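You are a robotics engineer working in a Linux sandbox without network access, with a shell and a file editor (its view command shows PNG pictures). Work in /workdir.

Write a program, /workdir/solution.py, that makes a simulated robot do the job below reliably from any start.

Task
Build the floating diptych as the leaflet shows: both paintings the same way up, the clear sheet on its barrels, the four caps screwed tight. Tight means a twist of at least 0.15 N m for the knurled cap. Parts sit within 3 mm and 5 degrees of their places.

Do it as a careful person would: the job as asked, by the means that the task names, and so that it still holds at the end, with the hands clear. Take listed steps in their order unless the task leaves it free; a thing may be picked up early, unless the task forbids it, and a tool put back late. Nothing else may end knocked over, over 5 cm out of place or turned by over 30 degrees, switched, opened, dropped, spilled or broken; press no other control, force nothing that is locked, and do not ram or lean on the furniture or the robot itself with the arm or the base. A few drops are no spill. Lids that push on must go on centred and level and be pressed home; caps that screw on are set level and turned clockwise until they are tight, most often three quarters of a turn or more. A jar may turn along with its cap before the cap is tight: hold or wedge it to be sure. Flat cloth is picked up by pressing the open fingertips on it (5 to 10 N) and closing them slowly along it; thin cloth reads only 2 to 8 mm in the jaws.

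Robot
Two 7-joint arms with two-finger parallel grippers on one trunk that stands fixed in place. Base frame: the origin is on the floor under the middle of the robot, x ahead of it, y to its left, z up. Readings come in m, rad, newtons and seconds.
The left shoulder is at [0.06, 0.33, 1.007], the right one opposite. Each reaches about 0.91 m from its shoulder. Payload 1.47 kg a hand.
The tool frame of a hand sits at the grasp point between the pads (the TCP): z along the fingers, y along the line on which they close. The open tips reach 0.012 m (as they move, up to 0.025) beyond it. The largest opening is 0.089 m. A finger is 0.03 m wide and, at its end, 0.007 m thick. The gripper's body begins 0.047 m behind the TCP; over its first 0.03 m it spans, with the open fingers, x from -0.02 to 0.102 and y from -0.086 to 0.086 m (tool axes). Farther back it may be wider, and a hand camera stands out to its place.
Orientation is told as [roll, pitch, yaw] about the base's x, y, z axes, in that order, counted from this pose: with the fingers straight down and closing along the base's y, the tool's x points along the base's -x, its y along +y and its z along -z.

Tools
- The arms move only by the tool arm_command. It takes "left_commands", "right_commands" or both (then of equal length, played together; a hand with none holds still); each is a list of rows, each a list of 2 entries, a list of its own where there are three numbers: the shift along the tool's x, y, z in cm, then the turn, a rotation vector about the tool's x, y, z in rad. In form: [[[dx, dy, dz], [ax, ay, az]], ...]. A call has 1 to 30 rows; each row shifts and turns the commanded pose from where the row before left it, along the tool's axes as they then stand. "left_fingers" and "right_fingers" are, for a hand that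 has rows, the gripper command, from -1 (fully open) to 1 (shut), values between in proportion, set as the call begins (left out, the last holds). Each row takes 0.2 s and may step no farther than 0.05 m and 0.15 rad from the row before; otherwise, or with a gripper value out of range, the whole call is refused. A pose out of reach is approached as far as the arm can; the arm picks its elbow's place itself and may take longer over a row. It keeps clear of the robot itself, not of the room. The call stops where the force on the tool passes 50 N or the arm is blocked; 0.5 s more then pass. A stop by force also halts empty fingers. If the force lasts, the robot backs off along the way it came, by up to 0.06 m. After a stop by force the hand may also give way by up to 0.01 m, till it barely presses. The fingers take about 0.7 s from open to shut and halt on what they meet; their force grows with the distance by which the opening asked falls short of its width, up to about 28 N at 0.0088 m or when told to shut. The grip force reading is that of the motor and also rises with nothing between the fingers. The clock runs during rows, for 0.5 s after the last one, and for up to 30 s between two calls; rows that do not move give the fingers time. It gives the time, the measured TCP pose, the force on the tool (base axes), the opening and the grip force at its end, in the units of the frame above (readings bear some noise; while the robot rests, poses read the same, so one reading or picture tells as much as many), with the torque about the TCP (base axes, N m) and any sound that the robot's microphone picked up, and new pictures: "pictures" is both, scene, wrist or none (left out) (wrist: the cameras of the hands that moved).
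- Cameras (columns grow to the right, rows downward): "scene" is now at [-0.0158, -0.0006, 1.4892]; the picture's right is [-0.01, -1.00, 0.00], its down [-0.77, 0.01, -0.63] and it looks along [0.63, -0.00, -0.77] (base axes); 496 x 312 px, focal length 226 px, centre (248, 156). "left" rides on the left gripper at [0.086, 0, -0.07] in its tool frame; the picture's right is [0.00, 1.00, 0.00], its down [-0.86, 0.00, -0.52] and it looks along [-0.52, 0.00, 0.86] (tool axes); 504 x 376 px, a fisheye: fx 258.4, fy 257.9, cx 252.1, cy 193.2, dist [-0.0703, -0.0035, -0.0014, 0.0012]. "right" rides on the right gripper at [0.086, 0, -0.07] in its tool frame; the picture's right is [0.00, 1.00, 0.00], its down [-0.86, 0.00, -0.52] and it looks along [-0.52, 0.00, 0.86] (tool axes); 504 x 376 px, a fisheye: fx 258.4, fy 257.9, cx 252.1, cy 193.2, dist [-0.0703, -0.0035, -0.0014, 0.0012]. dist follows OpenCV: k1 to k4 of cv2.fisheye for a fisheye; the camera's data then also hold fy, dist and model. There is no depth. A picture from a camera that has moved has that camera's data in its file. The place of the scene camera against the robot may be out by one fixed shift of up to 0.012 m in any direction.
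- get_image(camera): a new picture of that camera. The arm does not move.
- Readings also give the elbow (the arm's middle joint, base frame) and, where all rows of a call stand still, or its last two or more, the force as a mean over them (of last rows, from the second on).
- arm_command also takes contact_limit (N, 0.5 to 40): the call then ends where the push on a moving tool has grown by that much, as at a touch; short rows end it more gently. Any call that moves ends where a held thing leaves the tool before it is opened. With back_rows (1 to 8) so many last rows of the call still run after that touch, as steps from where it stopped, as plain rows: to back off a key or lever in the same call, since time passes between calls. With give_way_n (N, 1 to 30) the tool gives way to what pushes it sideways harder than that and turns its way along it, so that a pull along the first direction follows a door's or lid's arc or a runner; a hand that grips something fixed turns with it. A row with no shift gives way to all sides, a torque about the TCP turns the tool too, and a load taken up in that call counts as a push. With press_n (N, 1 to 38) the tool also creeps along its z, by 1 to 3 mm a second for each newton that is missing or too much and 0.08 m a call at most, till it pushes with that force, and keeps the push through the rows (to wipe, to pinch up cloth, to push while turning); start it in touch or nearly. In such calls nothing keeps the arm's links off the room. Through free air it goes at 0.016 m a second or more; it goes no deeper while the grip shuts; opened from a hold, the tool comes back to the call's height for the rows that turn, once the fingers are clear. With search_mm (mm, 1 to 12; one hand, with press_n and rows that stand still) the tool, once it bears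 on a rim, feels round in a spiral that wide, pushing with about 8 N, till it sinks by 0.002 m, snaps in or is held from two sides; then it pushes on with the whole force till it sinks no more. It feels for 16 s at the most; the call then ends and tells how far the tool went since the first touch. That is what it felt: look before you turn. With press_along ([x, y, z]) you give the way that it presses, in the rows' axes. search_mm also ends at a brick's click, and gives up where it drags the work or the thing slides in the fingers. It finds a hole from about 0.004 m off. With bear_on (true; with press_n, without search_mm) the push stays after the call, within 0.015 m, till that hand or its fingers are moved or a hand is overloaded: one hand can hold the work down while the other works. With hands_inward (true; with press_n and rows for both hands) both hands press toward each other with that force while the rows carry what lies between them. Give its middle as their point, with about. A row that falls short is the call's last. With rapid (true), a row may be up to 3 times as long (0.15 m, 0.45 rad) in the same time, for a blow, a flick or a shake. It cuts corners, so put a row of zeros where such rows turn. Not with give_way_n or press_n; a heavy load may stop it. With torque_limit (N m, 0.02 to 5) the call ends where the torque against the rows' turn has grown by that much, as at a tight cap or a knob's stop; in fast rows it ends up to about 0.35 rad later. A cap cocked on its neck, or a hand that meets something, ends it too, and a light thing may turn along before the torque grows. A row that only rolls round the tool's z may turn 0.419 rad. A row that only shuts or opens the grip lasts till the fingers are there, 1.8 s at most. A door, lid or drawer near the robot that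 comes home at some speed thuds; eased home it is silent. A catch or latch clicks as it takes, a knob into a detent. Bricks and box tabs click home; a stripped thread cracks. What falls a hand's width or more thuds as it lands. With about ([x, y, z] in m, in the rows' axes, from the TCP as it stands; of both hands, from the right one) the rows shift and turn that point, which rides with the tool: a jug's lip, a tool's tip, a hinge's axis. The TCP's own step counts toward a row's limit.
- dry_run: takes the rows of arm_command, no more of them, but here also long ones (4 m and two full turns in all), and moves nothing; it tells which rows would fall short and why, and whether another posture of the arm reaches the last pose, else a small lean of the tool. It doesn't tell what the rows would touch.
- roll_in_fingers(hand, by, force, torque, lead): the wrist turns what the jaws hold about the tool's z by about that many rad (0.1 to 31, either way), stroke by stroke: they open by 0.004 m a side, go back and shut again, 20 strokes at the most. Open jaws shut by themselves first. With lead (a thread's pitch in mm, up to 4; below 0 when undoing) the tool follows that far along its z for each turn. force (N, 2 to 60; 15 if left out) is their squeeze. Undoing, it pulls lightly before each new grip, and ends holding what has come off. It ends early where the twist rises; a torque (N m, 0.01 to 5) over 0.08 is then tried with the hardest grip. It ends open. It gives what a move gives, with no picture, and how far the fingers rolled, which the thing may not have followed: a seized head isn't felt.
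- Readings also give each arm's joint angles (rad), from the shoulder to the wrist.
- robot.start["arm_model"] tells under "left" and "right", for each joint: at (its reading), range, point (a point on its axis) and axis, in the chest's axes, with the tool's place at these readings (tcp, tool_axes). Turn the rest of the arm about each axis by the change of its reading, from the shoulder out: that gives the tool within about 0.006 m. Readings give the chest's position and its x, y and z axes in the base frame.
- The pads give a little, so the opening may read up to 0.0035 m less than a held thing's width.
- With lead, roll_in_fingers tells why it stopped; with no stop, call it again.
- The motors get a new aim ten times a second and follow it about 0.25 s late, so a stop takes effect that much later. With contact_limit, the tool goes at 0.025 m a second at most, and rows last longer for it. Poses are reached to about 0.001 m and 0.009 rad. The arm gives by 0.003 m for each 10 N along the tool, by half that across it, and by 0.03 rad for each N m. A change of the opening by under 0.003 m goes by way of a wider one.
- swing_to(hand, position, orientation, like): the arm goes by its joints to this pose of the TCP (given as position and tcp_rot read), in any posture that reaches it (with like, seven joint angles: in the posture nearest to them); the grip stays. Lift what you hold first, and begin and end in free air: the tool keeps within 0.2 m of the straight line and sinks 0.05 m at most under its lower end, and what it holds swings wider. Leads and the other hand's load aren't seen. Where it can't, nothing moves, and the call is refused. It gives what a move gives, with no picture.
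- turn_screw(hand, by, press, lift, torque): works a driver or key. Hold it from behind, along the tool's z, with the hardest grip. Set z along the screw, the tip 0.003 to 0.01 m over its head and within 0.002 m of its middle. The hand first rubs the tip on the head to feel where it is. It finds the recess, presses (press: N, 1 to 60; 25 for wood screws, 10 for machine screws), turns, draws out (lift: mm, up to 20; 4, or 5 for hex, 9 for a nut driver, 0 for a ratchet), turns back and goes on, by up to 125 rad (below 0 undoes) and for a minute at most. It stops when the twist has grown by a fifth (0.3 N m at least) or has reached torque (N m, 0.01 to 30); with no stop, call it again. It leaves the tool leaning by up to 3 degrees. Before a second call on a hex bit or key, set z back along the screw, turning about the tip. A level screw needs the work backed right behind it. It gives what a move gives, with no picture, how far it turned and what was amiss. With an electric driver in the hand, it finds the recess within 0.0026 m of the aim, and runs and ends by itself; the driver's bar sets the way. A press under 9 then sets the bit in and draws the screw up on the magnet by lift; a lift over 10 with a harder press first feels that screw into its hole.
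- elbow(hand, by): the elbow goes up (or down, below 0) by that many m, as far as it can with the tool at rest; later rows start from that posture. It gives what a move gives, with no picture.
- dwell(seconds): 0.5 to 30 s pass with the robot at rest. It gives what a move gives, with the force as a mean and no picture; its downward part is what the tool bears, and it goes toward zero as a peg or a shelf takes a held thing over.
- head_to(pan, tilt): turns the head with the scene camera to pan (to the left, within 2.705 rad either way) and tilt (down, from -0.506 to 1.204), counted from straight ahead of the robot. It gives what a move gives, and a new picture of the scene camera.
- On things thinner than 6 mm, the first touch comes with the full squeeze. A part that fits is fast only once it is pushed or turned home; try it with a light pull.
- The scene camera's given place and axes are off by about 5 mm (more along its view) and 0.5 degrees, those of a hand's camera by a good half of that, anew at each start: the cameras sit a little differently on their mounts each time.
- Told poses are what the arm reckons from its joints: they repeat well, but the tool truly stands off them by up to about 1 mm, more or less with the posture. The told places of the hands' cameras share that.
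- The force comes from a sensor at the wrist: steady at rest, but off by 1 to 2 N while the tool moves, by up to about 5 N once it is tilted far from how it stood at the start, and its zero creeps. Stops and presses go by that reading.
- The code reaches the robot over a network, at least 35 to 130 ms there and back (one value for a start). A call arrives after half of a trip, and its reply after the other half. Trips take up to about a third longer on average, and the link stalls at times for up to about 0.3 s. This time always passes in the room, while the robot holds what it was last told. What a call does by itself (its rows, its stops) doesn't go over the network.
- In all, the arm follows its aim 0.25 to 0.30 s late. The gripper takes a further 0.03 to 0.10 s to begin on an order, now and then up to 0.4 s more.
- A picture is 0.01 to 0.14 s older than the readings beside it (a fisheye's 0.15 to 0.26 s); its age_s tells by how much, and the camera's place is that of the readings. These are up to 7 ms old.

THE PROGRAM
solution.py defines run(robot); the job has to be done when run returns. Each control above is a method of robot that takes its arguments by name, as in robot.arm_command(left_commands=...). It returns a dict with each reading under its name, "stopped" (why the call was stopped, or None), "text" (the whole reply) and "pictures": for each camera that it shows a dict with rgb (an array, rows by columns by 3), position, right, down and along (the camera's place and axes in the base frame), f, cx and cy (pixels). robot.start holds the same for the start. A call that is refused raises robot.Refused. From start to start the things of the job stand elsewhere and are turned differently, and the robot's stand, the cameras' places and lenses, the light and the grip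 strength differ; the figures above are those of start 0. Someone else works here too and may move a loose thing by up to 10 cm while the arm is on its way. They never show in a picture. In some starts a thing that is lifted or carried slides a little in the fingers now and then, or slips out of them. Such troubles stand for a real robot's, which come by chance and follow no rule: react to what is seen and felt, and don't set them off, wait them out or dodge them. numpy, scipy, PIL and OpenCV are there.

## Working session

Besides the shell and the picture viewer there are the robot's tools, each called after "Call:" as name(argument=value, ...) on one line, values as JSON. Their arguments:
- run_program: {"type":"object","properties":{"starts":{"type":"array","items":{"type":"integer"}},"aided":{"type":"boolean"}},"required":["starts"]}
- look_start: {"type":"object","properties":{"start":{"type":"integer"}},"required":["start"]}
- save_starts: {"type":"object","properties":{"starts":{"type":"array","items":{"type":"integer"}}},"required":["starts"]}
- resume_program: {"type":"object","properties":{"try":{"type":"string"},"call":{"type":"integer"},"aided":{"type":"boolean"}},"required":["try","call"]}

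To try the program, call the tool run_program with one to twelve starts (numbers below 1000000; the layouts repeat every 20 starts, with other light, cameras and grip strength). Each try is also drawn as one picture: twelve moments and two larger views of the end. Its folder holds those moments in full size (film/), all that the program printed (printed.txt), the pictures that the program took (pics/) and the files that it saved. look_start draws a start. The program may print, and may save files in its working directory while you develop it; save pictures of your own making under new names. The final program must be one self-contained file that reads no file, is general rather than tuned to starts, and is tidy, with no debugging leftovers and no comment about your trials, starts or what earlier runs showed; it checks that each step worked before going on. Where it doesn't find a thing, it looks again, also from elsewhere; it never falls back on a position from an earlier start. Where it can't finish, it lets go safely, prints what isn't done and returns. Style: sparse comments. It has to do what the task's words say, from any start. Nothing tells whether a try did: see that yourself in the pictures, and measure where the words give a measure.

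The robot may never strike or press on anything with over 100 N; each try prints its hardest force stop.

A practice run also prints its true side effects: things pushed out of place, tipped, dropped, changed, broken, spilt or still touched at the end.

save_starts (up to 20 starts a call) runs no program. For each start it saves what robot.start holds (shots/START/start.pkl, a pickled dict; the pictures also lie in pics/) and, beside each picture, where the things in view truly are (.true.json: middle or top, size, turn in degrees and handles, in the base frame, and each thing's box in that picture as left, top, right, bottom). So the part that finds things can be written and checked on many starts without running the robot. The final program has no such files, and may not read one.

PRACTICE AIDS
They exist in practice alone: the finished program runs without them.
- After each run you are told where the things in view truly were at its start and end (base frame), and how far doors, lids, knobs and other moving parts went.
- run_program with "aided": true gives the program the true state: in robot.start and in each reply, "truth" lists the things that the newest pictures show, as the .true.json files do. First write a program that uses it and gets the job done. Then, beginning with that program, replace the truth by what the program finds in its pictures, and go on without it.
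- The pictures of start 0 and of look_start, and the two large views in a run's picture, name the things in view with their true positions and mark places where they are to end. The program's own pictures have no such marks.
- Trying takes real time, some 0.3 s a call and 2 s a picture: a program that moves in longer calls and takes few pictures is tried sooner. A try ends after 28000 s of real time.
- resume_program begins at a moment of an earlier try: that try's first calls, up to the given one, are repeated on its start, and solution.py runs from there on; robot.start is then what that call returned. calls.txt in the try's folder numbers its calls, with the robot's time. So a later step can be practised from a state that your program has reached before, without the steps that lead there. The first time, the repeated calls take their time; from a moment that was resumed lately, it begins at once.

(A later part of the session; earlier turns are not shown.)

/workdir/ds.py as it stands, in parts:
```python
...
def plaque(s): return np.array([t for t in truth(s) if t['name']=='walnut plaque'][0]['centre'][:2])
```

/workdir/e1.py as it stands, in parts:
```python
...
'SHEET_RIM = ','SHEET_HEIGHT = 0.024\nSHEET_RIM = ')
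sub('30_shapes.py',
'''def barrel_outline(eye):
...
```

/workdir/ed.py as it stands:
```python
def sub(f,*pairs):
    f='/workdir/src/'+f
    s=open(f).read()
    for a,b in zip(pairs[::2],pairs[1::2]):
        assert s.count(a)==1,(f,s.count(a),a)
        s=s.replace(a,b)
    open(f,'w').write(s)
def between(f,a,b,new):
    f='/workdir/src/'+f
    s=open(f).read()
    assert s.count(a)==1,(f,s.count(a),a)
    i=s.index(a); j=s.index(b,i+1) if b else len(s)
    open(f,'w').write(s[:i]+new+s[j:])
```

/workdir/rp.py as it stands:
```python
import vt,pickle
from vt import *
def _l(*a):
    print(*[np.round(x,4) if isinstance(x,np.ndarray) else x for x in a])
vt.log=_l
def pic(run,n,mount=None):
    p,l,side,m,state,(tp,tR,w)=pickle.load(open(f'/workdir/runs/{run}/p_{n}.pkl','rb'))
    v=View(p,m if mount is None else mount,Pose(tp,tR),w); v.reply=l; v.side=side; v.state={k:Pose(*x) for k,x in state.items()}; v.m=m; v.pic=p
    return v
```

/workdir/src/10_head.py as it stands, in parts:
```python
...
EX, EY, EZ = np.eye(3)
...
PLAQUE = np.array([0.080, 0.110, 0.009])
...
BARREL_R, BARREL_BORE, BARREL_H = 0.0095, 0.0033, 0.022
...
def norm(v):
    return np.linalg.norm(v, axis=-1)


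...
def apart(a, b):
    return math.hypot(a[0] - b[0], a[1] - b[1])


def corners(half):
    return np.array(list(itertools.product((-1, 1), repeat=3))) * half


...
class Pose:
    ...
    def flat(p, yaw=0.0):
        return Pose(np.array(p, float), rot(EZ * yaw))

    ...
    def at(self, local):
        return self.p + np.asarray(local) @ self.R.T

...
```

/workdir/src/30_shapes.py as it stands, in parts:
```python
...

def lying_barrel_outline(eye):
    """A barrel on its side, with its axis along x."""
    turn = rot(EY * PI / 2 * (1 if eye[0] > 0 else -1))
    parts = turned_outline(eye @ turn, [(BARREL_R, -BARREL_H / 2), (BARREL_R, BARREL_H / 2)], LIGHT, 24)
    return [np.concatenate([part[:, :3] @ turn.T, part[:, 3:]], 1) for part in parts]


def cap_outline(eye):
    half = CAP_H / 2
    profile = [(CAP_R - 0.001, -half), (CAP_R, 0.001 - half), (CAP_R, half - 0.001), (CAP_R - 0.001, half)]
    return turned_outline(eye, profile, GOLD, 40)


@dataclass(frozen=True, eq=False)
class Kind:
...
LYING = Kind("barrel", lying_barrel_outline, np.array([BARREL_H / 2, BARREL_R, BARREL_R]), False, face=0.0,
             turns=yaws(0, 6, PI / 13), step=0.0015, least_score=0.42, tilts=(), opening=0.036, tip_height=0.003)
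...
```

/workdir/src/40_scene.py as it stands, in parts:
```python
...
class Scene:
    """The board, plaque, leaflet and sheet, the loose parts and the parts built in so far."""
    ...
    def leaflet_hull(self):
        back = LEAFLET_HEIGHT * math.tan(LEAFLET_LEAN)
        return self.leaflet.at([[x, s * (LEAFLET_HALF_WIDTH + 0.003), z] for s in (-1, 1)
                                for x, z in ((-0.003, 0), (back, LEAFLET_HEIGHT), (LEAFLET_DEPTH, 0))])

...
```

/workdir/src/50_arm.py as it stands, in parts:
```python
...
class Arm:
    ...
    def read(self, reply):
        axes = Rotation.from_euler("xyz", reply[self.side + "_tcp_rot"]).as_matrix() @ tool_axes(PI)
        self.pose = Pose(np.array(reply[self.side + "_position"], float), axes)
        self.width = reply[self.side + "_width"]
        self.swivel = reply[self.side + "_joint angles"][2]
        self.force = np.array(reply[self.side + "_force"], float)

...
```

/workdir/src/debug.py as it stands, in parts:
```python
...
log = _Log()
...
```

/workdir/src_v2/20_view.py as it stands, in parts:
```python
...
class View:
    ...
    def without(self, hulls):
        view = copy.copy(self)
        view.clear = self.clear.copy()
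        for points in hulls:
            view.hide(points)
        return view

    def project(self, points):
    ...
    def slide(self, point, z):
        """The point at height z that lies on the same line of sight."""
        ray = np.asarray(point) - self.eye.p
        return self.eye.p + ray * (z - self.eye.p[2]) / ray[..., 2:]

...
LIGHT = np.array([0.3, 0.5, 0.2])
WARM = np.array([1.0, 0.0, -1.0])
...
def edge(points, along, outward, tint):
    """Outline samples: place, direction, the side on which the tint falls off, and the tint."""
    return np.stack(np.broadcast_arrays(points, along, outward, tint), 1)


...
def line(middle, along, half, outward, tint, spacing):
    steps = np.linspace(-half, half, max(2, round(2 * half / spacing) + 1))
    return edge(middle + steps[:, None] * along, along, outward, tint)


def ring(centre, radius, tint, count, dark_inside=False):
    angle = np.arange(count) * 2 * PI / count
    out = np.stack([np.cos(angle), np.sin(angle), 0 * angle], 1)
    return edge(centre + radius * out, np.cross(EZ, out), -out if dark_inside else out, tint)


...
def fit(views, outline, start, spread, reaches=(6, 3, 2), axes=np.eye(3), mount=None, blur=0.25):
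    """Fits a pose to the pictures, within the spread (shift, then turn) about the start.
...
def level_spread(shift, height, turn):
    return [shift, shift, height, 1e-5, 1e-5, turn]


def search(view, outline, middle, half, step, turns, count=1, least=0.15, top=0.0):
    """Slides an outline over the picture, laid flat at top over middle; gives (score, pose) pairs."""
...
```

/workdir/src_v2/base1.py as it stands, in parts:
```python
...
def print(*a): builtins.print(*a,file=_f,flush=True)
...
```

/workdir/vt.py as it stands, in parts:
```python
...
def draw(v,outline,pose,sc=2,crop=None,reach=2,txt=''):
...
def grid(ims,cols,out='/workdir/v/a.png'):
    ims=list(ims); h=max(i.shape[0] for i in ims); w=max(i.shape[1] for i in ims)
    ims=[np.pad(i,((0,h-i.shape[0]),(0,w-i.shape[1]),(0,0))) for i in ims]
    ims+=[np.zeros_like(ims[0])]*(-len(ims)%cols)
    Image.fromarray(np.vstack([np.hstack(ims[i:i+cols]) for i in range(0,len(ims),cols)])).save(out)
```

View /workdir/v/a.png

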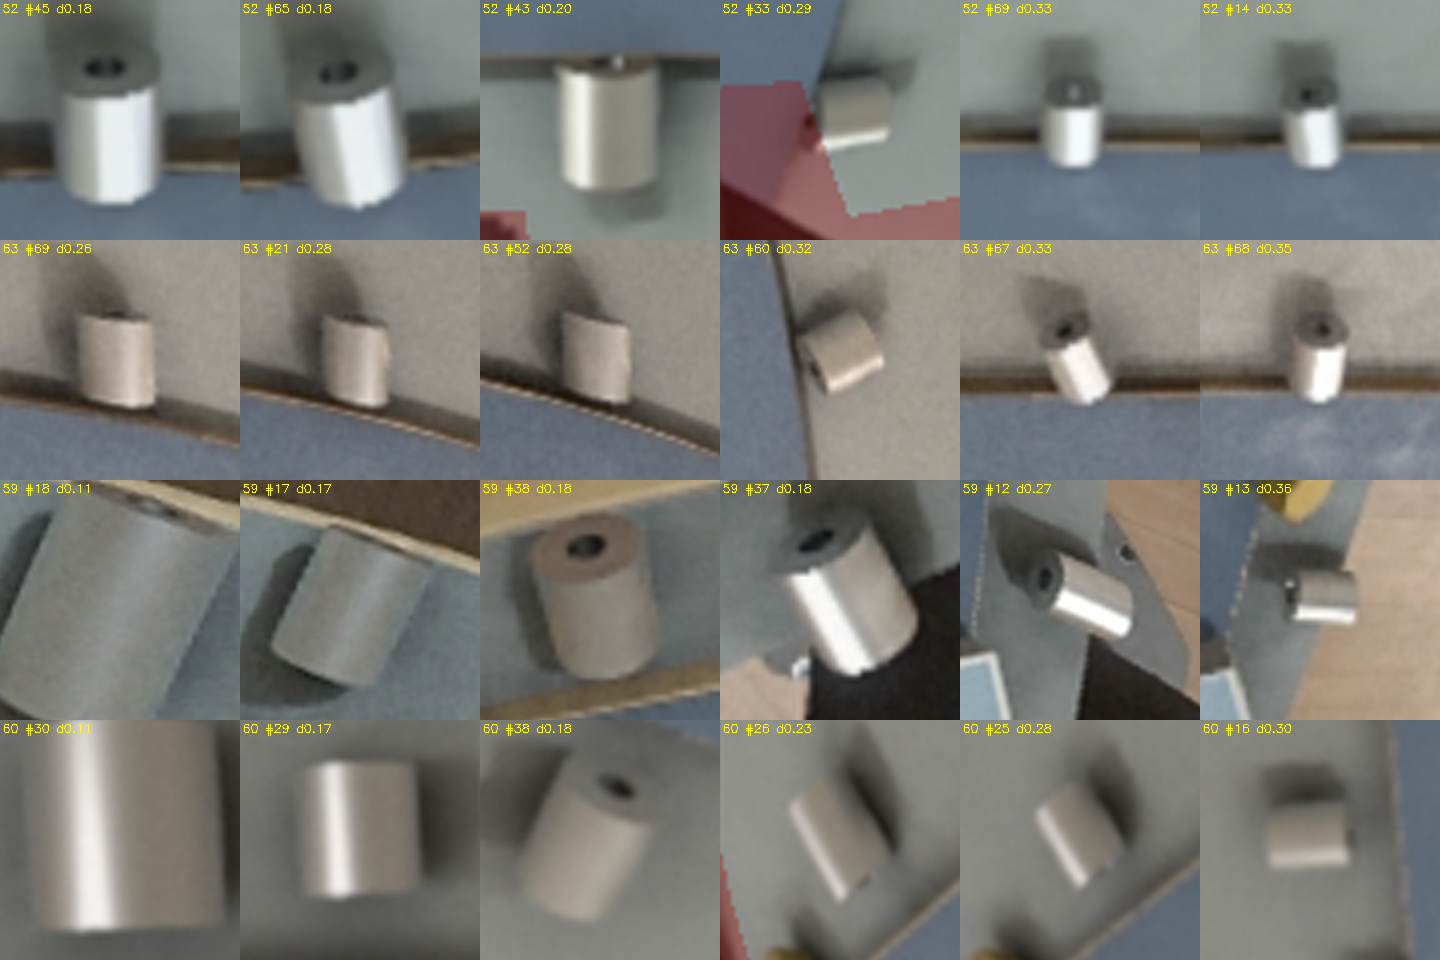

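```bash
cd /workdir && python - <<'E'
from ed import *
between('30_shapes.py','def lying_barrel_outline','def cap_outline','''def lying_barrel_outline(eye):
    """The bright side of a barrel whose axis lies along x, and its bore if that faces the camera."""
    half, tint = BARREL_H / 2, LIGHT + WARM
    angle = math.atan2(eye[2], eye[1]) + math.acos(BARREL_R / norm(eye[1:])) * np.array([-1, *np.linspace(-0.6, 0.6, 7), 1])
    out = np.stack([0 * angle, np.cos(angle), np.sin(angle)], 1)
    parts = [line(BARREL_R * n, EX, half - 0.002, n, tint, 0.003) for n in out[[0, -1]]]
    parts += [edge(BARREL_R * out[1:-1] + s * half * EX, np.cross(EX, out[1:-1]), s * EX, tint) for s in (-1, 1)]
    if abs(eye[0]) - half > 0.4 * norm(eye):
        bore = ring(EZ * half * np.sign(eye[0]), BARREL_BORE, LIGHT, 6, dark_inside=True)
        parts.append(np.concatenate([bore[:, :3, ::-1], bore[:, 3:]], 1))
    return parts


''')
E
cat > t26.py <<'E'
from rp import *
import glob,tr
T={52:(0.534,-0.332,0.7495),63:(0.439,-0.437,0.7495),59:(0.361,-0.173,0.7495),60:(0.794,-0.33,0.7495)}
for s,p in T.items():
    p=np.array(p); rows=[]
    L=open(f'runs/011_start{s}/log.txt').read().split('\n')
    N=0
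    for l in L:
        if ' aside barrel' in l: break
        if '   pic' in l: N=int(l.split()[2])
    for n in range(12,min(N+1,70)):
        v=pic(f'011_start{s}',n); uv=v.project(p); d=norm(v.eye.p-p)
        if not(20<uv[0]<480 and 20<uv[1]<350 and v.clear[int(uv[1]),int(uv[0])] and 0.13<d<0.40): continue
        sc=Scene(); sc.__dict__.update(v.state)
        vv=v.without([sc.leaflet_hull(),sc.plaque.at(corners(PLAQUE+0.002)-EZ*PLAQUE[2]),sc.plaque.at(corners(PLAQUE+0.002)+EZ*0.015)])
        r=search(vv,lying_barrel_outline,np.r_[p[:2]+[0.01,0.02],0.754],0.16,0.0015,LYING.turns,8,0.2)
        o=[]
        for score,pose in r:
            f=fit([vv],lying_barrel_outline,pose,level_spread(0.004,0.004,0.1),(3,2))
            o.append((apart(v.slide(pose.p,p[2]),p)<0.007,score,f.share,f.pose))
        t=[x for x in o if x[0]]; fa=[x for x in o if not x[0]]
        print(s,n,'d%.2f'%d,'true',['%.2f %.2f'%x[1:3]+' e%s y%.2f'%(((v.slide(x[3].p,p[2])-p)[:2]*1e3).round(1),x[3].yaw) for x in t[:1]],'false',['%.2f %.2f'%x[1:3] for x in fa[:4]])
E
python t26.py
```

```text
52 14 d0.33 true [] false ['0.90 0.61', '0.87 0.46', '0.69 0.50', '0.67 0.41']
52 15 d0.38 true ['0.72 0.59 e[ 1.3 -0.2] y1.50'] false ['0.88 0.57', '0.83 0.61', '0.72 0.54', '0.66 0.61']
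52 16 d0.29 true ['0.80 0.93 e[ 1.8 -0.8] y-1.58'] false ['0.93 0.50', '0.89 0.50', '0.78 0.46', '0.75 0.54']
52 25 d0.25 true ['0.87 0.96 e[1.9 0.2] y-1.55'] false ['0.92 0.39', '0.91 0.25', '0.77 0.32', '0.60 0.65']
52 33 d0.29 true ['0.77 0.90 e[ 1.9 -0.6] y-1.54'] false ['0.83 0.54', '0.79 0.54', '0.49 0.36', '0.38 0.25']
52 38 d0.32 true ['0.81 0.88 e[3.1 0.6] y-1.59'] false ['0.90 0.43', '0.52 0.38', '0.41 0.29', '0.34 0.39']
52 39 d0.29 true ['0.78 0.86 e[2.4 0.6] y1.52'] false ['0.93 0.39', '0.90 0.54', '0.47 0.56', '0.46 0.36']
52 43 d0.20 true ['0.86 0.79 e[1.5 0.8] y1.54'] false ['0.92 0.32', '0.86 0.35', '0.42 0.26', '0.41 0.29']
52 45 d0.18 true ['0.65 0.43 e[-2.5  5. ] y0.44'] false ['0.85 0.38', '0.41 0.65', '0.38 0.32', '0.36 0.39']
52 46 d0.21 true ['0.83 0.93 e[ 2.4 -0.1] y-1.56'] false ['0.91 0.24', '0.61 0.35', '0.58 0.26', '0.52 0.18']
52 47 d0.29 true ['0.53 0.76 e[ 1.6 -0.2] y-1.57'] false ['0.62 0.36', '0.59 0.29', '0.56 0.21', '0.40 0.18']
52 50 d0.32 true ['0.75 0.64 e[-3.   5.5] y0.44'] false ['0.91 0.61', '0.89 0.54', '0.41 0.44', '0.33 0.50']
52 51 d0.37 true ['0.74 0.68 e[ 0.2 -0.1] y1.48'] false ['0.89 0.64', '0.83 0.46', '0.41 0.29', '0.40 0.26']
52 52 d0.27 true ['0.82 0.82 e[ 2.  -0.5] y1.53'] false ['0.93 0.32', '0.86 0.61', '0.42 0.41', '0.40 0.39']
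52 61 d0.30 true ['0.77 0.96 e[3.1 0.2] y-1.56'] false ['0.92 0.43', '0.43 0.38', '0.41 0.41', '0.35 0.46']
52 62 d0.32 true ['0.77 0.79 e[1.7 0.5] y1.51'] false ['0.92 0.36', '0.91 0.50', '0.55 0.48', '0.47 0.47']
52 64 d0.39 true ['0.79 0.96 e[ 1.1 -0.2] y1.51'] false ['0.91 0.68', '0.89 0.57', '0.64 0.53', '0.51 0.79']
52 65 d0.18 true ['0.75 0.39 e[-2.8  3.5] y0.54'] false ['0.88 0.32', '0.60 0.45', '0.38 0.32', '0.37 0.46']
52 69 d0.33 true ['0.69 0.57 e[-2.5  5.4] y0.42'] false ['0.91 0.57', '0.89 0.50', '0.45 0.53', '0.45 0.44']
63 19 d0.32 true ['0.66 0.65 e[ 0.4 -1.7] y-1.39'] false ['0.88 0.53', '0.83 0.41', '0.73 0.50', '0.62 0.59']
63 20 d0.37 true ['0.62 0.68 e[4.4 5.6] y-0.20'] false ['0.84 0.59', '0.71 0.54', '0.66 0.74', '0.52 0.32']
63 21 d0.28 true ['0.85 0.89 e[ 1.5 -1.2] y-1.43'] false ['0.87 0.61', '0.85 0.41', '0.74 0.64', '0.51 0.32']
63 30 d0.29 true ['0.65 0.86 e[ 1.  -0.3] y-1.42'] false ['0.47 0.25', '0.47 0.26', '0.40 0.39', '0.33 0.39']
63 44 d0.33 true ['0.82 0.96 e[1.8 0.2] y-1.40'] false ['0.82 0.41', '0.75 0.68', '0.46 0.57', '0.43 0.35']
63 45 d0.30 true ['0.77 0.61 e[ 3. -1.] y-1.42'] false ['0.84 0.64', '0.80 0.61', '0.41 0.25', '0.40 0.24']
63 50 d0.32 true ['0.65 0.47 e[-4.9  3. ] y0.61'] false ['0.87 0.41', '0.82 0.46', '0.43 0.54', '0.40 0.32']
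63 51 d0.36 true ['0.66 0.56 e[4.7 6.4] y-0.11'] false ['0.83 0.61', '0.67 0.56', '0.49 0.50', '0.47 0.54']
63 52 d0.28 true ['0.88 0.96 e[ 1.4 -1.5] y-1.42'] false ['0.88 0.68', '0.83 0.61', '0.46 0.32', '0.40 0.50']
63 60 d0.32 true ['0.85 0.89 e[2.4 0.1] y-1.40'] false ['0.85 0.62', '0.78 0.71', '0.50 0.57', '0.47 0.64']
63 61 d0.29 true ['0.79 0.71 e[ 2.3 -0.7] y-1.40'] false ['0.87 0.57', '0.84 0.57', '0.44 0.54', '0.43 0.35']
63 67 d0.33 true ['0.68 0.68 e[ 0.4 -1.8] y-1.39'] false ['0.88 0.44', '0.81 0.38', '0.39 0.36', '0.37 0.36']
63 68 d0.35 true ['0.72 0.71 e[ 1.6 -2.3] y-1.42'] false ['0.86 0.56', '0.81 0.68', '0.44 0.32', '0.44 0.32']
63 69 d0.26 true ['0.85 1.00 e[ 1.1 -1.3] y-1.40'] false ['0.87 0.47', '0.77 0.54', '0.45 0.21', '0.44 0.43']
59 12 d0.27 true ['0.86 0.82 e[ 0.5 -1.2] y-0.13'] false ['0.65 0.64', '0.61 0.50', '0.61 0.50', '0.57 0.32']
59 13 d0.36 true [] false ['0.70 0.64', '0.64 0.46', '0.63 0.71', '0.63 0.20']
59 17 d0.17 true ['0.62 0.68 e[-1.9 -0.8] y-0.06'] false ['0.89 0.47', '0.62 0.35', '0.61 0.47', '0.58 0.79']
59 37 d0.18 true ['0.88 0.82 e[ 1.5 -1.6] y-0.11'] false ['0.70 0.43', '0.55 0.69', '0.54 0.32', '0.54 0.32']
59 38 d0.18 true ['0.64 0.91 e[-1.  -0.1] y-0.12'] false ['0.74 0.47', '0.54 0.29', '0.44 0.36', '0.44 0.26']
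60 13 d0.36 true ['0.62 0.65 e[ 0.5 -0.2] y0.05'] false ['0.64 0.46', '0.54 0.43', '0.50 0.18', '0.49 0.29']
60 16 d0.30 true ['0.77 0.93 e[ 1.7 -1.7] y0.01'] false ['0.76 0.35', '0.76 0.68', '0.46 0.24', '0.45 0.21']
60 21 d0.23 true ['0.83 0.89 e[1.6 1.2] y0.05'] false ['0.85 0.39', '0.69 0.38', '0.54 0.25', '0.54 0.46']
60 25 d0.28 true ['0.70 0.89 e[ 0.6 -1.4] y0.09'] false ['0.74 0.46', '0.52 0.38', '0.45 0.54', '0.45 0.50']
60 26 d0.23 true ['0.57 0.86 e[ 0.2 -1.3] y0.08'] false ['0.73 0.60', '0.56 0.33', '0.47 0.41', '0.40 0.36']
60 29 d0.17 true ['0.87 0.75 e[1.7 0.2] y0.06'] false ['0.88 0.36', '0.78 0.21', '0.44 0.50', '0.42 0.36']
60 38 d0.18 true ['0.65 0.74 e[-0.2 -1.8] y0.06'] false ['0.71 0.25', '0.40 0.32', '0.39 0.26', '0.36 0.38']
60 39 d0.20 true ['0.83 0.71 e[2.2 0. ] y0.05'] false ['0.80 0.29', '0.44 0.38', '0.42 0.35', '0.42 0.32']
```

```bash
cd /workdir && cat > t27.py <<'E'
from rp import *
ims=[]
for n in (25,33,20):
    v=pic('011_start42',n); v.image=255*(v.image/255)**0.8
    ims.append(draw(v,painting_outline,Pose.flat([0.585,0.048,0.775],-0.035),2,130 if n!=20 else 100,txt=f'#{n}'))
grid(ims,3)
E
python t27.py; grep "examine summer\| read " runs/011_start42/log.txt | sed -n 8,14p | cut -c1-150
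```

```text
60 read evening {'summer': -0.0, 'evening': 0.01}
60 read evening {'summer': 0.06, 'evening': -0.11}
60 read summer {'summer': 0.03, 'evening': -0.01}
63 examine summer ((1.03 0 1 123) (1 0 1 123)) 0.7 [0.4736 -0.2122 0.7555] 1.49
63 read summer {'summer': 0.69, 'evening': -0.36}
63 read summer {'summer': 0.69, 'evening': -0.36}
92 read summer {'summer': -0.04, 'evening': 0.0}
```

View /workdir/v/a.png

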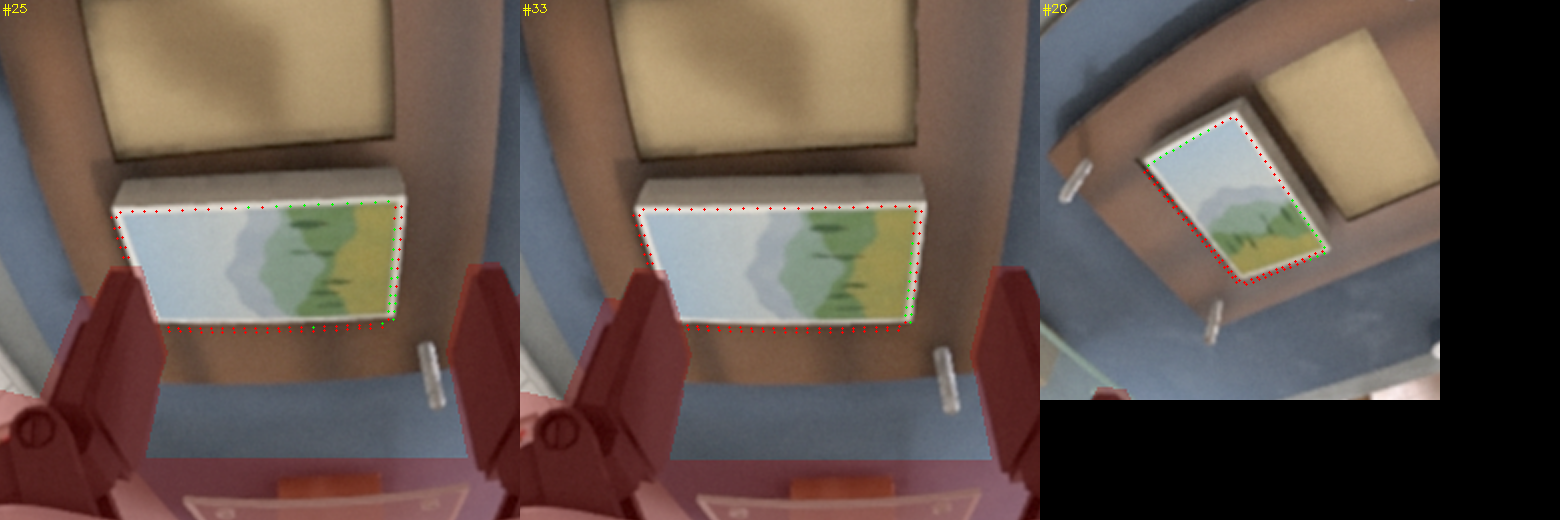

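```bash
cd /workdir; wc -l src/*.py; cat src/10_head.py src/20_view.py
```

```text
  182 src/10_head.py
  235 src/20_view.py
  144 src/30_shapes.py
  183 src/40_scene.py
  206 src/50_arm.py
  495 src/60_job.py
  180 src/70_sheet.py
   41 src/base0.py
  103 src/base1.py
   28 src/cam.py
   93 src/debug.py
 1890 total
"""Builds the floating diptych: paintings, spacer barrels, clear sheet, knurled caps.

Poses come from fitting the things' outlines to pictures of the hand cameras, whose mounts
are first calibrated on the plaque. One hand fetches each small part; both carry the sheet.
"""
import copy
import functools
import itertools
import math
from dataclasses import dataclass
from typing import Callable

import cv2
import numpy as np
from scipy.ndimage import gaussian_filter, gaussian_filter1d, maximum_filter
from scipy.spatial.transform import Rotation

cv2.setNumThreads(1)

PI = math.pi
EX, EY, EZ = np.eye(3)

# The kit, in metres. Boxes are given by half sizes; the plaque's x points to the paintings' skies.
KIT = {"summer": 1, "evening": 1, "barrel": 4, "cap": 4}
PLAQUE = np.array([0.080, 0.110, 0.009])
BEVEL = 0.001
POCKET = np.array([0.046, 0.029, 0.002])
POCKET_Y = {"summer": 0.037, "evening": -0.037}
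STUDS = [np.array([x, y, 0.0]) for x in (0.06, -0.06) for y in (0.09, -0.09)]
STUD_R, STUD_HEIGHT = 0.0025, 0.033
CANVAS = np.array([0.045, 0.028, 0.0075])
BORDER = 0.002
SHEET = np.array([0.080, 0.110, 0.002])
SHEET_HEIGHT = 0.024
SHEET_RIM = np.array([0.001, 0.001, 0.0002])
BOARD = np.array([0.165, 0.440, 0.0045])
BARREL_R, BARREL_BORE, BARREL_H = 0.0095, 0.0033, 0.022
CAP_R, CAP_H = 0.0125, 0.014
THREAD_LENGTH, THREAD_LEAD_MM = 0.003, 0.8
LEAFLET_HALF_WIDTH, LEAFLET_HEIGHT, LEAFLET_DEPTH, LEAFLET_LEAN = 0.21, 0.265, 0.195, 0.48
TABLE_GUESS = 0.74

HAND_CAMERA = np.array([0.086, 0.0, -0.07])
FULL_OPENING = 0.0889
CRUISE, HOVER = 0.07, 0.058
TIGHT = 0.22
BITE, SQUEEZE = 0.018, 0.008
NOTCH = (BITE + 2 * SHEET[2]) / math.sqrt(2)


class Mishap(Exception):
    """A step went wrong and can be tried again."""


class Stuck(Exception):
    """The job can't be finished."""


# ---------------------------------------------------------------- geometry

def rot(vector):
    return cv2.Rodrigues(np.asarray(vector, float))[0]


def rotvec(matrix):
    return Rotation.from_matrix(matrix).as_rotvec()


def norm(v):
    return np.linalg.norm(v, axis=-1)


def unit(v):
    return v / (norm(v)[..., None] + 1e-12)


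def wrap(angle):
    return (angle + PI) % (2 * PI) - PI


def heading(v):
    return math.atan2(v[1], v[0])


def apart(a, b):
    return math.hypot(a[0] - b[0], a[1] - b[1])


def corners(half):
    return np.array(list(itertools.product((-1, 1), repeat=3))) * half


def turn_between(a, b):
    """The shortest rotation vector from one unit vector to another."""
    return unit(np.cross(a, b)) * math.acos(np.clip(a @ b, -1, 1))


def yaws(middle, count, step):
    return [rot(EZ * (middle + k * step)) for k in range(-count, count + 1)]


def tool_axes(facing, pitch=0.0):
    """Fingers down and the camera toward facing; pitch raises the camera's side."""
    return rot(EZ * facing) @ rot(-EY * pitch) @ np.diag([1.0, -1.0, -1.0])


@dataclass
class Pose:
    p: np.ndarray
    R: np.ndarray

    @staticmethod
    def flat(p, yaw=0.0):
        return Pose(np.array(p, float), rot(EZ * yaw))

    def __matmul__(self, other):
        return Pose(self.at(other.p), self.R @ other.R)

    def at(self, local):
        return self.p + np.asarray(local) @ self.R.T

    def local(self, points):
        return (np.asarray(points) - self.p) @ self.R

    def inverse(self):
        return Pose(-self.p @ self.R, self.R.T)

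    def moved(self, shift):
        return Pose(self.p + shift, self.R)

    def levelled(self):
        return Pose(self.p, rot(turn_between(self.R[:, 2], EZ)) @ self.R)

    def toward(self, other, share):
        return Pose(self.p + share * (other.p - self.p), self.R @ rot(share * rotvec(self.R.T @ other.R)))

    def angle_to(self, other):
        return float(norm(rotvec(self.R.T @ other.R)))

    @property
    def yaw(self):
        return heading(self.R[:, 0])

    @property
    def tilt(self):
        return math.acos(min(1.0, abs(self.R[2, 2])))


def solid(pose, half, round_=False):
    """A box, or a cylinder along z, as a function that gives the distance of points from it."""
    def distance(points):
        q = np.abs(pose.local(points))
        beyond = np.stack([norm(q[..., :2]), q[..., 2]], -1) - half[1:] if round_ else q - half
        return norm(np.maximum(beyond, 0)) + np.minimum(beyond.max(-1), 0)
    return distance


def fingertip(width):
    """How far the fingertips reach beyond the TCP at this opening."""
    return float(np.interp(width, [0, 0.012, 0.025, 0.04, 0.056, 0.07, 0.089],
                           [0.0245, 0.0254, 0.0254, 0.0245, 0.022, 0.0189, 0.0124]))


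def finger_blocks(width):
    """The fingers and their links as (low, high) corners in tool axes."""
    tip, half = fingertip(width), width / 2
    return [(np.minimum(a, b), np.maximum(a, b)) for s in (-1, 1) for a, b in (
        ([-0.015, s * half, tip - 0.012], [0.015, s * (half + 0.0075), tip]),
        ([-0.016, s * half, tip - 0.05], [0.016, s * (half + 0.011), tip - 0.012]),
        ([-0.018, s * half, tip - 0.07], [0.018, s * (half + 0.026), tip - 0.042]),
        ([-0.018, s * half, -0.085], [0.018, s * (half + 0.046), tip - 0.06]))]


@functools.lru_cache(maxsize=None)
def hand_points(*widths):
    """Points that fill the hand, with its fingers at these openings, in tool axes."""
    blocks = [(low, high, 0.012 if high[2] > -0.02 else 0.025) for w in widths for low, high in finger_blocks(w)]
    blocks += [([-0.022, -0.046, -0.15], [0.04, 0.046, -0.047], 0.035),
               ([0.04, -0.025, -0.105], [0.104, 0.025, -0.047], 0.025),
               ([-0.042, -0.042, -0.30], [0.042, 0.042, -0.12], 0.045)]
    return np.array([point for low, high, step in blocks for point in itertools.product(
        *(np.linspace(a, b, math.ceil((b - a) / step) + 1) for a, b in zip(low, high)))])


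# ---------------------------------------------------------------- pictures

class View:
    """A picture with its camera. The mount is the camera's true offset from its told pose."""

    def __init__(self, picture, mount=None, tool=None, width=None):
        self.image = picture["rgb"].astype(np.float32)
        u, _, vt = np.linalg.svd(np.array([picture[k] for k in ("right", "down", "along")], float).T)
        self.told = Pose(np.array(picture["position"], float) if tool is None else tool.at(HAND_CAMERA), u @ vt)
        self.focal = np.array([picture["f"], picture.get("fy", picture["f"])])
        self.centre = np.array([picture["cx"], picture["cy"]]) - 0.5
        self.dist = picture.get("dist")
        self.tool, self.width = tool, width
        self.set_mount(np.zeros(6) if mount is None else mount)
        self.clear = np.ones(self.image.shape[:2], np.uint8)
        if tool is not None:
            self.hide_hand()
        self.clear[[0, -1], :] = self.clear[:, [0, -1]] = 0

    def set_mount(self, mount):
        self.eye = self.told @ Pose(mount[:3], rot(mount[3:]))

    def hide_hand(self):
        rows, columns = np.indices(self.clear.shape)
        self.clear[np.hypot(columns - self.centre[0], rows - self.centre[1]) > 0.99 * self.focal[0]] = 0
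        self.clear[int(self.centre[1] + 0.53 * self.focal[1]):] = 0
        for low, high in finger_blocks(self.width):
            self.hide(self.tool.at((low + high) / 2 + corners((high - low) / 2)))

    def hide(self, points):
        """Leaves out the part of the picture that the hull of these points covers."""
        hull = cv2.convexHull(np.clip(self.project(points), -2000, 2000).round().astype(np.int32))
        cv2.fillConvexPoly(self.clear, hull, 0)

    def without(self, hulls):
        view = copy.copy(self)
        view.clear = self.clear.copy()
        for points in hulls:
            view.hide(points)
        return view

    def project(self, points):
        q = self.eye.local(points)
        if self.dist is None:
            return q[..., :2] / np.maximum(q[..., 2:], 1e-3) * self.focal + self.centre
        radius = np.hypot(q[..., 0], q[..., 1]) + 1e-12
        angle = np.minimum(np.arctan2(radius, q[..., 2]), 1.6)
        bent = angle * np.polyval([*self.dist[::-1], 1], angle ** 2)
        return q[..., :2] * (bent / radius)[..., None] * self.focal + self.centre

    def slide(self, point, z):
        """The point at height z that lies on the same line of sight."""
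        ray = np.asarray(point) - self.eye.p
        return self.eye.p + ray * (z - self.eye.p[2]) / ray[..., 2:]

    def sample(self, uv):
        """Colours at these pixel places (an array of rows), and whether each is unhidden."""
        uv = uv.astype(np.float32)
        return (cv2.remap(self.image, uv, None, cv2.INTER_LINEAR),
                cv2.remap(self.clear, uv, None, cv2.INTER_NEAREST) > 0)

    def laid_flat(self, middle, half_count, step):
        """The picture on the level plane through middle; rows run along x and columns along y."""
        x, y = (np.arange(-n, n + 1) * step for n in half_count)
        uv = self.project(middle + np.stack(np.broadcast_arrays(x[:, None], y, 0.0), -1))
        colours, clear = self.sample(cv2.resize(uv, None, fx=2, fy=2))
        clear = cv2.erode(clear.astype(np.float32), np.ones((5, 5)))[::2, ::2]
        return cv2.resize(colours, uv.shape[1::-1], interpolation=cv2.INTER_AREA), clear


# ---------------------------------------------------------------- fitting outlines

LIGHT = np.array([0.3, 0.5, 0.2])
WARM = np.array([1.0, 0.0, -1.0])
GOLD = np.array([0.5, 0.5, -1.0])
GREEN = np.array([-0.6, 1.4, -0.6])


def edge(points, along, outward, tint):
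    """Outline samples: place, direction, the side on which the tint falls off, and the tint."""
    return np.stack(np.broadcast_arrays(points, along, outward, tint), 1)


def sides(half):
    """A rectangle's sides as (outward normal, its distance, direction, half length)."""
    return [(s * n, half[i], t, half[1 - i]) for i, (n, t) in enumerate(((EX, EY), (EY, EX))) for s in (-1, 1)]


def line(middle, along, half, outward, tint, spacing):
    steps = np.linspace(-half, half, max(2, round(2 * half / spacing) + 1))
    return edge(middle + steps[:, None] * along, along, outward, tint)


def ring(centre, radius, tint, count, dark_inside=False):
    angle = np.arange(count) * 2 * PI / count
    out = np.stack([np.cos(angle), np.sin(angle), 0 * angle], 1)
    return edge(centre + radius * out, np.cross(EZ, out), -out if dark_inside else out, tint)


def turned_outline(eye, profile, tint, count):
    """The silhouette of a round part, from the (radius, height) corners of its profile."""
    sight = unit(eye)
    u = unit(np.cross(sight, EZ + [1e-3, 2e-3, 0]))
    angle = np.arange(72) * PI / 36
    out = np.stack([np.cos(angle), np.sin(angle), 0 * angle], 1)
    rims = np.concatenate([radius * out + height * EZ for radius, height in profile])
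    flat = (rims - eye) @ np.stack([u, np.cross(sight, u)], 1) / ((eye - rims) @ sight)[:, None]
    order = cv2.convexHull((flat * 1e3).astype(np.float32), returnPoints=False).ravel()
    order = np.r_[order, order[0]]
    run = np.r_[0, np.cumsum(norm(np.diff(flat[order], axis=0)))]
    points = np.stack([np.interp(np.arange(count) * run[-1] / count, run, c) for c in rims[order].T], 1)
    along = np.roll(points, -1, 0) - np.roll(points, 1, 0)
    return [edge(points, unit(along), unit(points), tint)]


@dataclass
class Fit:
    pose: Pose
    share: float
    count: int
    error: np.ndarray
    mount: np.ndarray = None

    def good(self, share=0.6, count=12):
        return self.share >= share and self.count >= count


def find_edges(view, pose, outline, reach):
    """Looks across each outline sample for the strongest edge within reach pixels."""
    samples = np.concatenate(outline(pose.local(view.eye.p)))
    local, tint = samples[:, 0], samples[:, 3]
    uv = view.project(pose.at(local))
    along = unit(view.project(pose.at(local + 1e-4 * samples[:, 1])) - uv)
    normal = along[:, ::-1] * [1, -1]
    normal *= np.sign(((view.project(pose.at(local + 1e-4 * samples[:, 2])) - uv) * normal).sum(1))[:, None]
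    steps = np.arange(-reach - 2, reach + 2.01, 0.5)
    across = uv[:, None] + steps[:, None] * normal[:, None]
    colours, clear = zip(*(view.sample(across + k * along[:, None]) for k in (-1, 0, 1)))
    colours, clear = np.mean(colours, 0), clear[1]
    slope = -gaussian_filter1d(colours, 1.5, axis=1, order=1, mode="nearest") * 2
    fall = (slope * tint[:, None]).sum(-1) / (colours.mean((1, 2))[:, None] + 25)
    peak = np.zeros_like(clear)
    peak[:, 1:-1] = (fall[:, 1:-1] >= fall[:, :-2]) & (fall[:, 1:-1] > fall[:, 2:])
    merit = np.minimum(fall, 0.12) * np.exp(-0.5 * (steps / reach) ** 2) * (peak & clear & (np.abs(steps) <= reach))
    rows, best = np.arange(len(uv)), np.clip(np.argmax(merit, 1), 1, len(steps) - 2)
    before, at, after = (fall[rows, best + k] for k in (-1, 0, 1))
    offset = steps[best] + 0.25 * (before - after) / np.minimum(before - 2 * at + after, -1e-9)
    weight = np.clip((at - 0.008) / 0.03, 0, 1) * (merit[rows, best] > 0)
    usable = clear[:, np.abs(steps) <= 2.5].all(1)
    found = uv + np.clip(offset, -reach, reach)[:, None] * normal
    return local[usable], normal[usable], found[usable], weight[usable]


def fit(views, outline, start, spread, reaches=(6, 3, 2), axes=np.eye(3), mount=None, blur=0.25):
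    """Fits a pose to the pictures, within the spread (shift, then turn) about the start.

    With a mount given, the camera's mount is fitted as well. A last unknown takes up the
    blur that widens bright shapes.
    """
    prior = np.r_[spread, blur, [0.005] * 3 + [0.01] * 3 if mount is not None else []]
    x, pose = np.zeros(len(prior)), start
    weight = residual = np.zeros(0)
    normal_matrix = np.diag(prior ** -2)
    for reach in reaches:
        seen = [find_edges(view, pose, outline, reach) for view in views]
        if sum(len(s[0]) for s in seen) < 4:
            return Fit(start, 0.0, 0, prior[:6], mount)
        for _ in range(4):
            rows, residual = [], []
            for view, (local, normal, found, _) in zip(views, seen):
                points = pose.at(local)
                uv = view.project(points)
                g = np.stack([((view.project(points + 1e-5 * e) - uv) * normal).sum(1) for e in np.eye(3)], 1) / 1e-5
                row = [g @ axes, np.cross(points - pose.p, g) @ axes, np.ones((len(g), 1))]
                if mount is not None:
                    row += [-g @ view.eye.R, -np.cross(points - view.eye.p, g) @ view.eye.R]
                rows.append(np.hstack(row))
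                residual.append(((found - uv) * normal).sum(1) - x[6])
            jacobian, residual = np.vstack(rows), np.concatenate(residual)
            weight = np.concatenate([s[3] for s in seen])
            robust = weight / (1 + (residual / (0.22 * reach)) ** 2) / 0.5 ** 2
            normal_matrix = jacobian.T @ (jacobian * robust[:, None]) + np.diag(prior ** -2)
            x += np.linalg.solve(normal_matrix, jacobian.T @ (robust * residual) - x / prior ** 2)
            pose = Pose(start.p + axes @ x[:3], rot(axes @ x[3:6]) @ start.R)
            if mount is not None:
                for view in views:
                    view.set_mount(mount + x[7:])
    agree = (np.abs(residual) < 0.9) & (weight > 0.15)
    error = np.sqrt(np.diag(np.linalg.inv(normal_matrix)))[:6]
    return Fit(pose, float(agree.mean()), int(agree.sum()), error, None if mount is None else mount + x[7:])


def level_spread(shift, height, turn):
    return [shift, shift, height, 1e-5, 1e-5, turn]


def search(view, outline, middle, half, step, turns, count=1, least=0.15, top=0.0):
    """Slides an outline over the picture, laid flat at top over middle; gives (score, pose) pairs."""
    shapes, level = [], middle + EZ * top
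    for turn in turns:
        pose = Pose(middle, turn)
        samples = np.concatenate(outline(pose.local(view.eye.p)))
        points = pose.at(samples[:, 0])
        flat = view.slide(points, level[2])
        along, outward = (view.slide(points + 1e-4 * samples[:, k] @ pose.R.T, level[2]) - flat for k in (1, 2))
        normal = np.cross(along, EZ)
        normal *= np.sign((normal * outward).sum(1))[:, None]
        sector = np.round(np.arctan2(normal[:, 1], normal[:, 0]) * 8 / PI).astype(int) % 16
        shapes.append((np.round((flat - middle)[:, :2] / step).astype(int), sector, samples[:, 3]))
    margin = np.max([np.abs(offsets).max(0) for offsets, _, _ in shapes], 0)
    inner = np.round(np.broadcast_to(half, 2) / step).astype(int)
    colours, clear = view.laid_flat(level, inner + margin, step)
    slopes = np.stack(np.gradient(colours, axis=(0, 1)), 2) / (colours.mean(-1) + 25)[..., None, None]
    slopes *= clear[..., None, None]
    responses, size = {}, 2 * inner + 1
    best, best_turn = np.full(size, -1.0, np.float32), np.zeros(size, int)
    for index, shape in enumerate(shapes):
        total, seen = np.zeros((2, *size), np.float32)
        for offset, sector, tint in zip(*shape):
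            key = sector, tuple(tint)
            if key not in responses:
                fall = -(slopes[:, :, 0] * math.cos(sector * PI / 8) + slopes[:, :, 1] * math.sin(sector * PI / 8))
                fall = fall @ tint
                responses[key] = (fall / (np.abs(fall) + 0.03)).astype(np.float32)
            window = tuple(slice(a, a + n) for a, n in zip(offset + margin, size))
            total += responses[key][window]
            seen += clear[window]
        score = total / np.maximum(seen, 0.7 * len(shape[0]))
        best_turn[score > best] = index
        best = np.maximum(best, score)
    tops = np.argwhere((best >= maximum_filter(best, int(margin.min()) | 1)) & (best > least))
    tops = sorted(map(tuple, tops), key=lambda at: -best[at])[:count]
    return [(float(best[at]), Pose(middle + np.r_[(at - inner) * step, 0], turns[best_turn[at]])) for at in tops]
```

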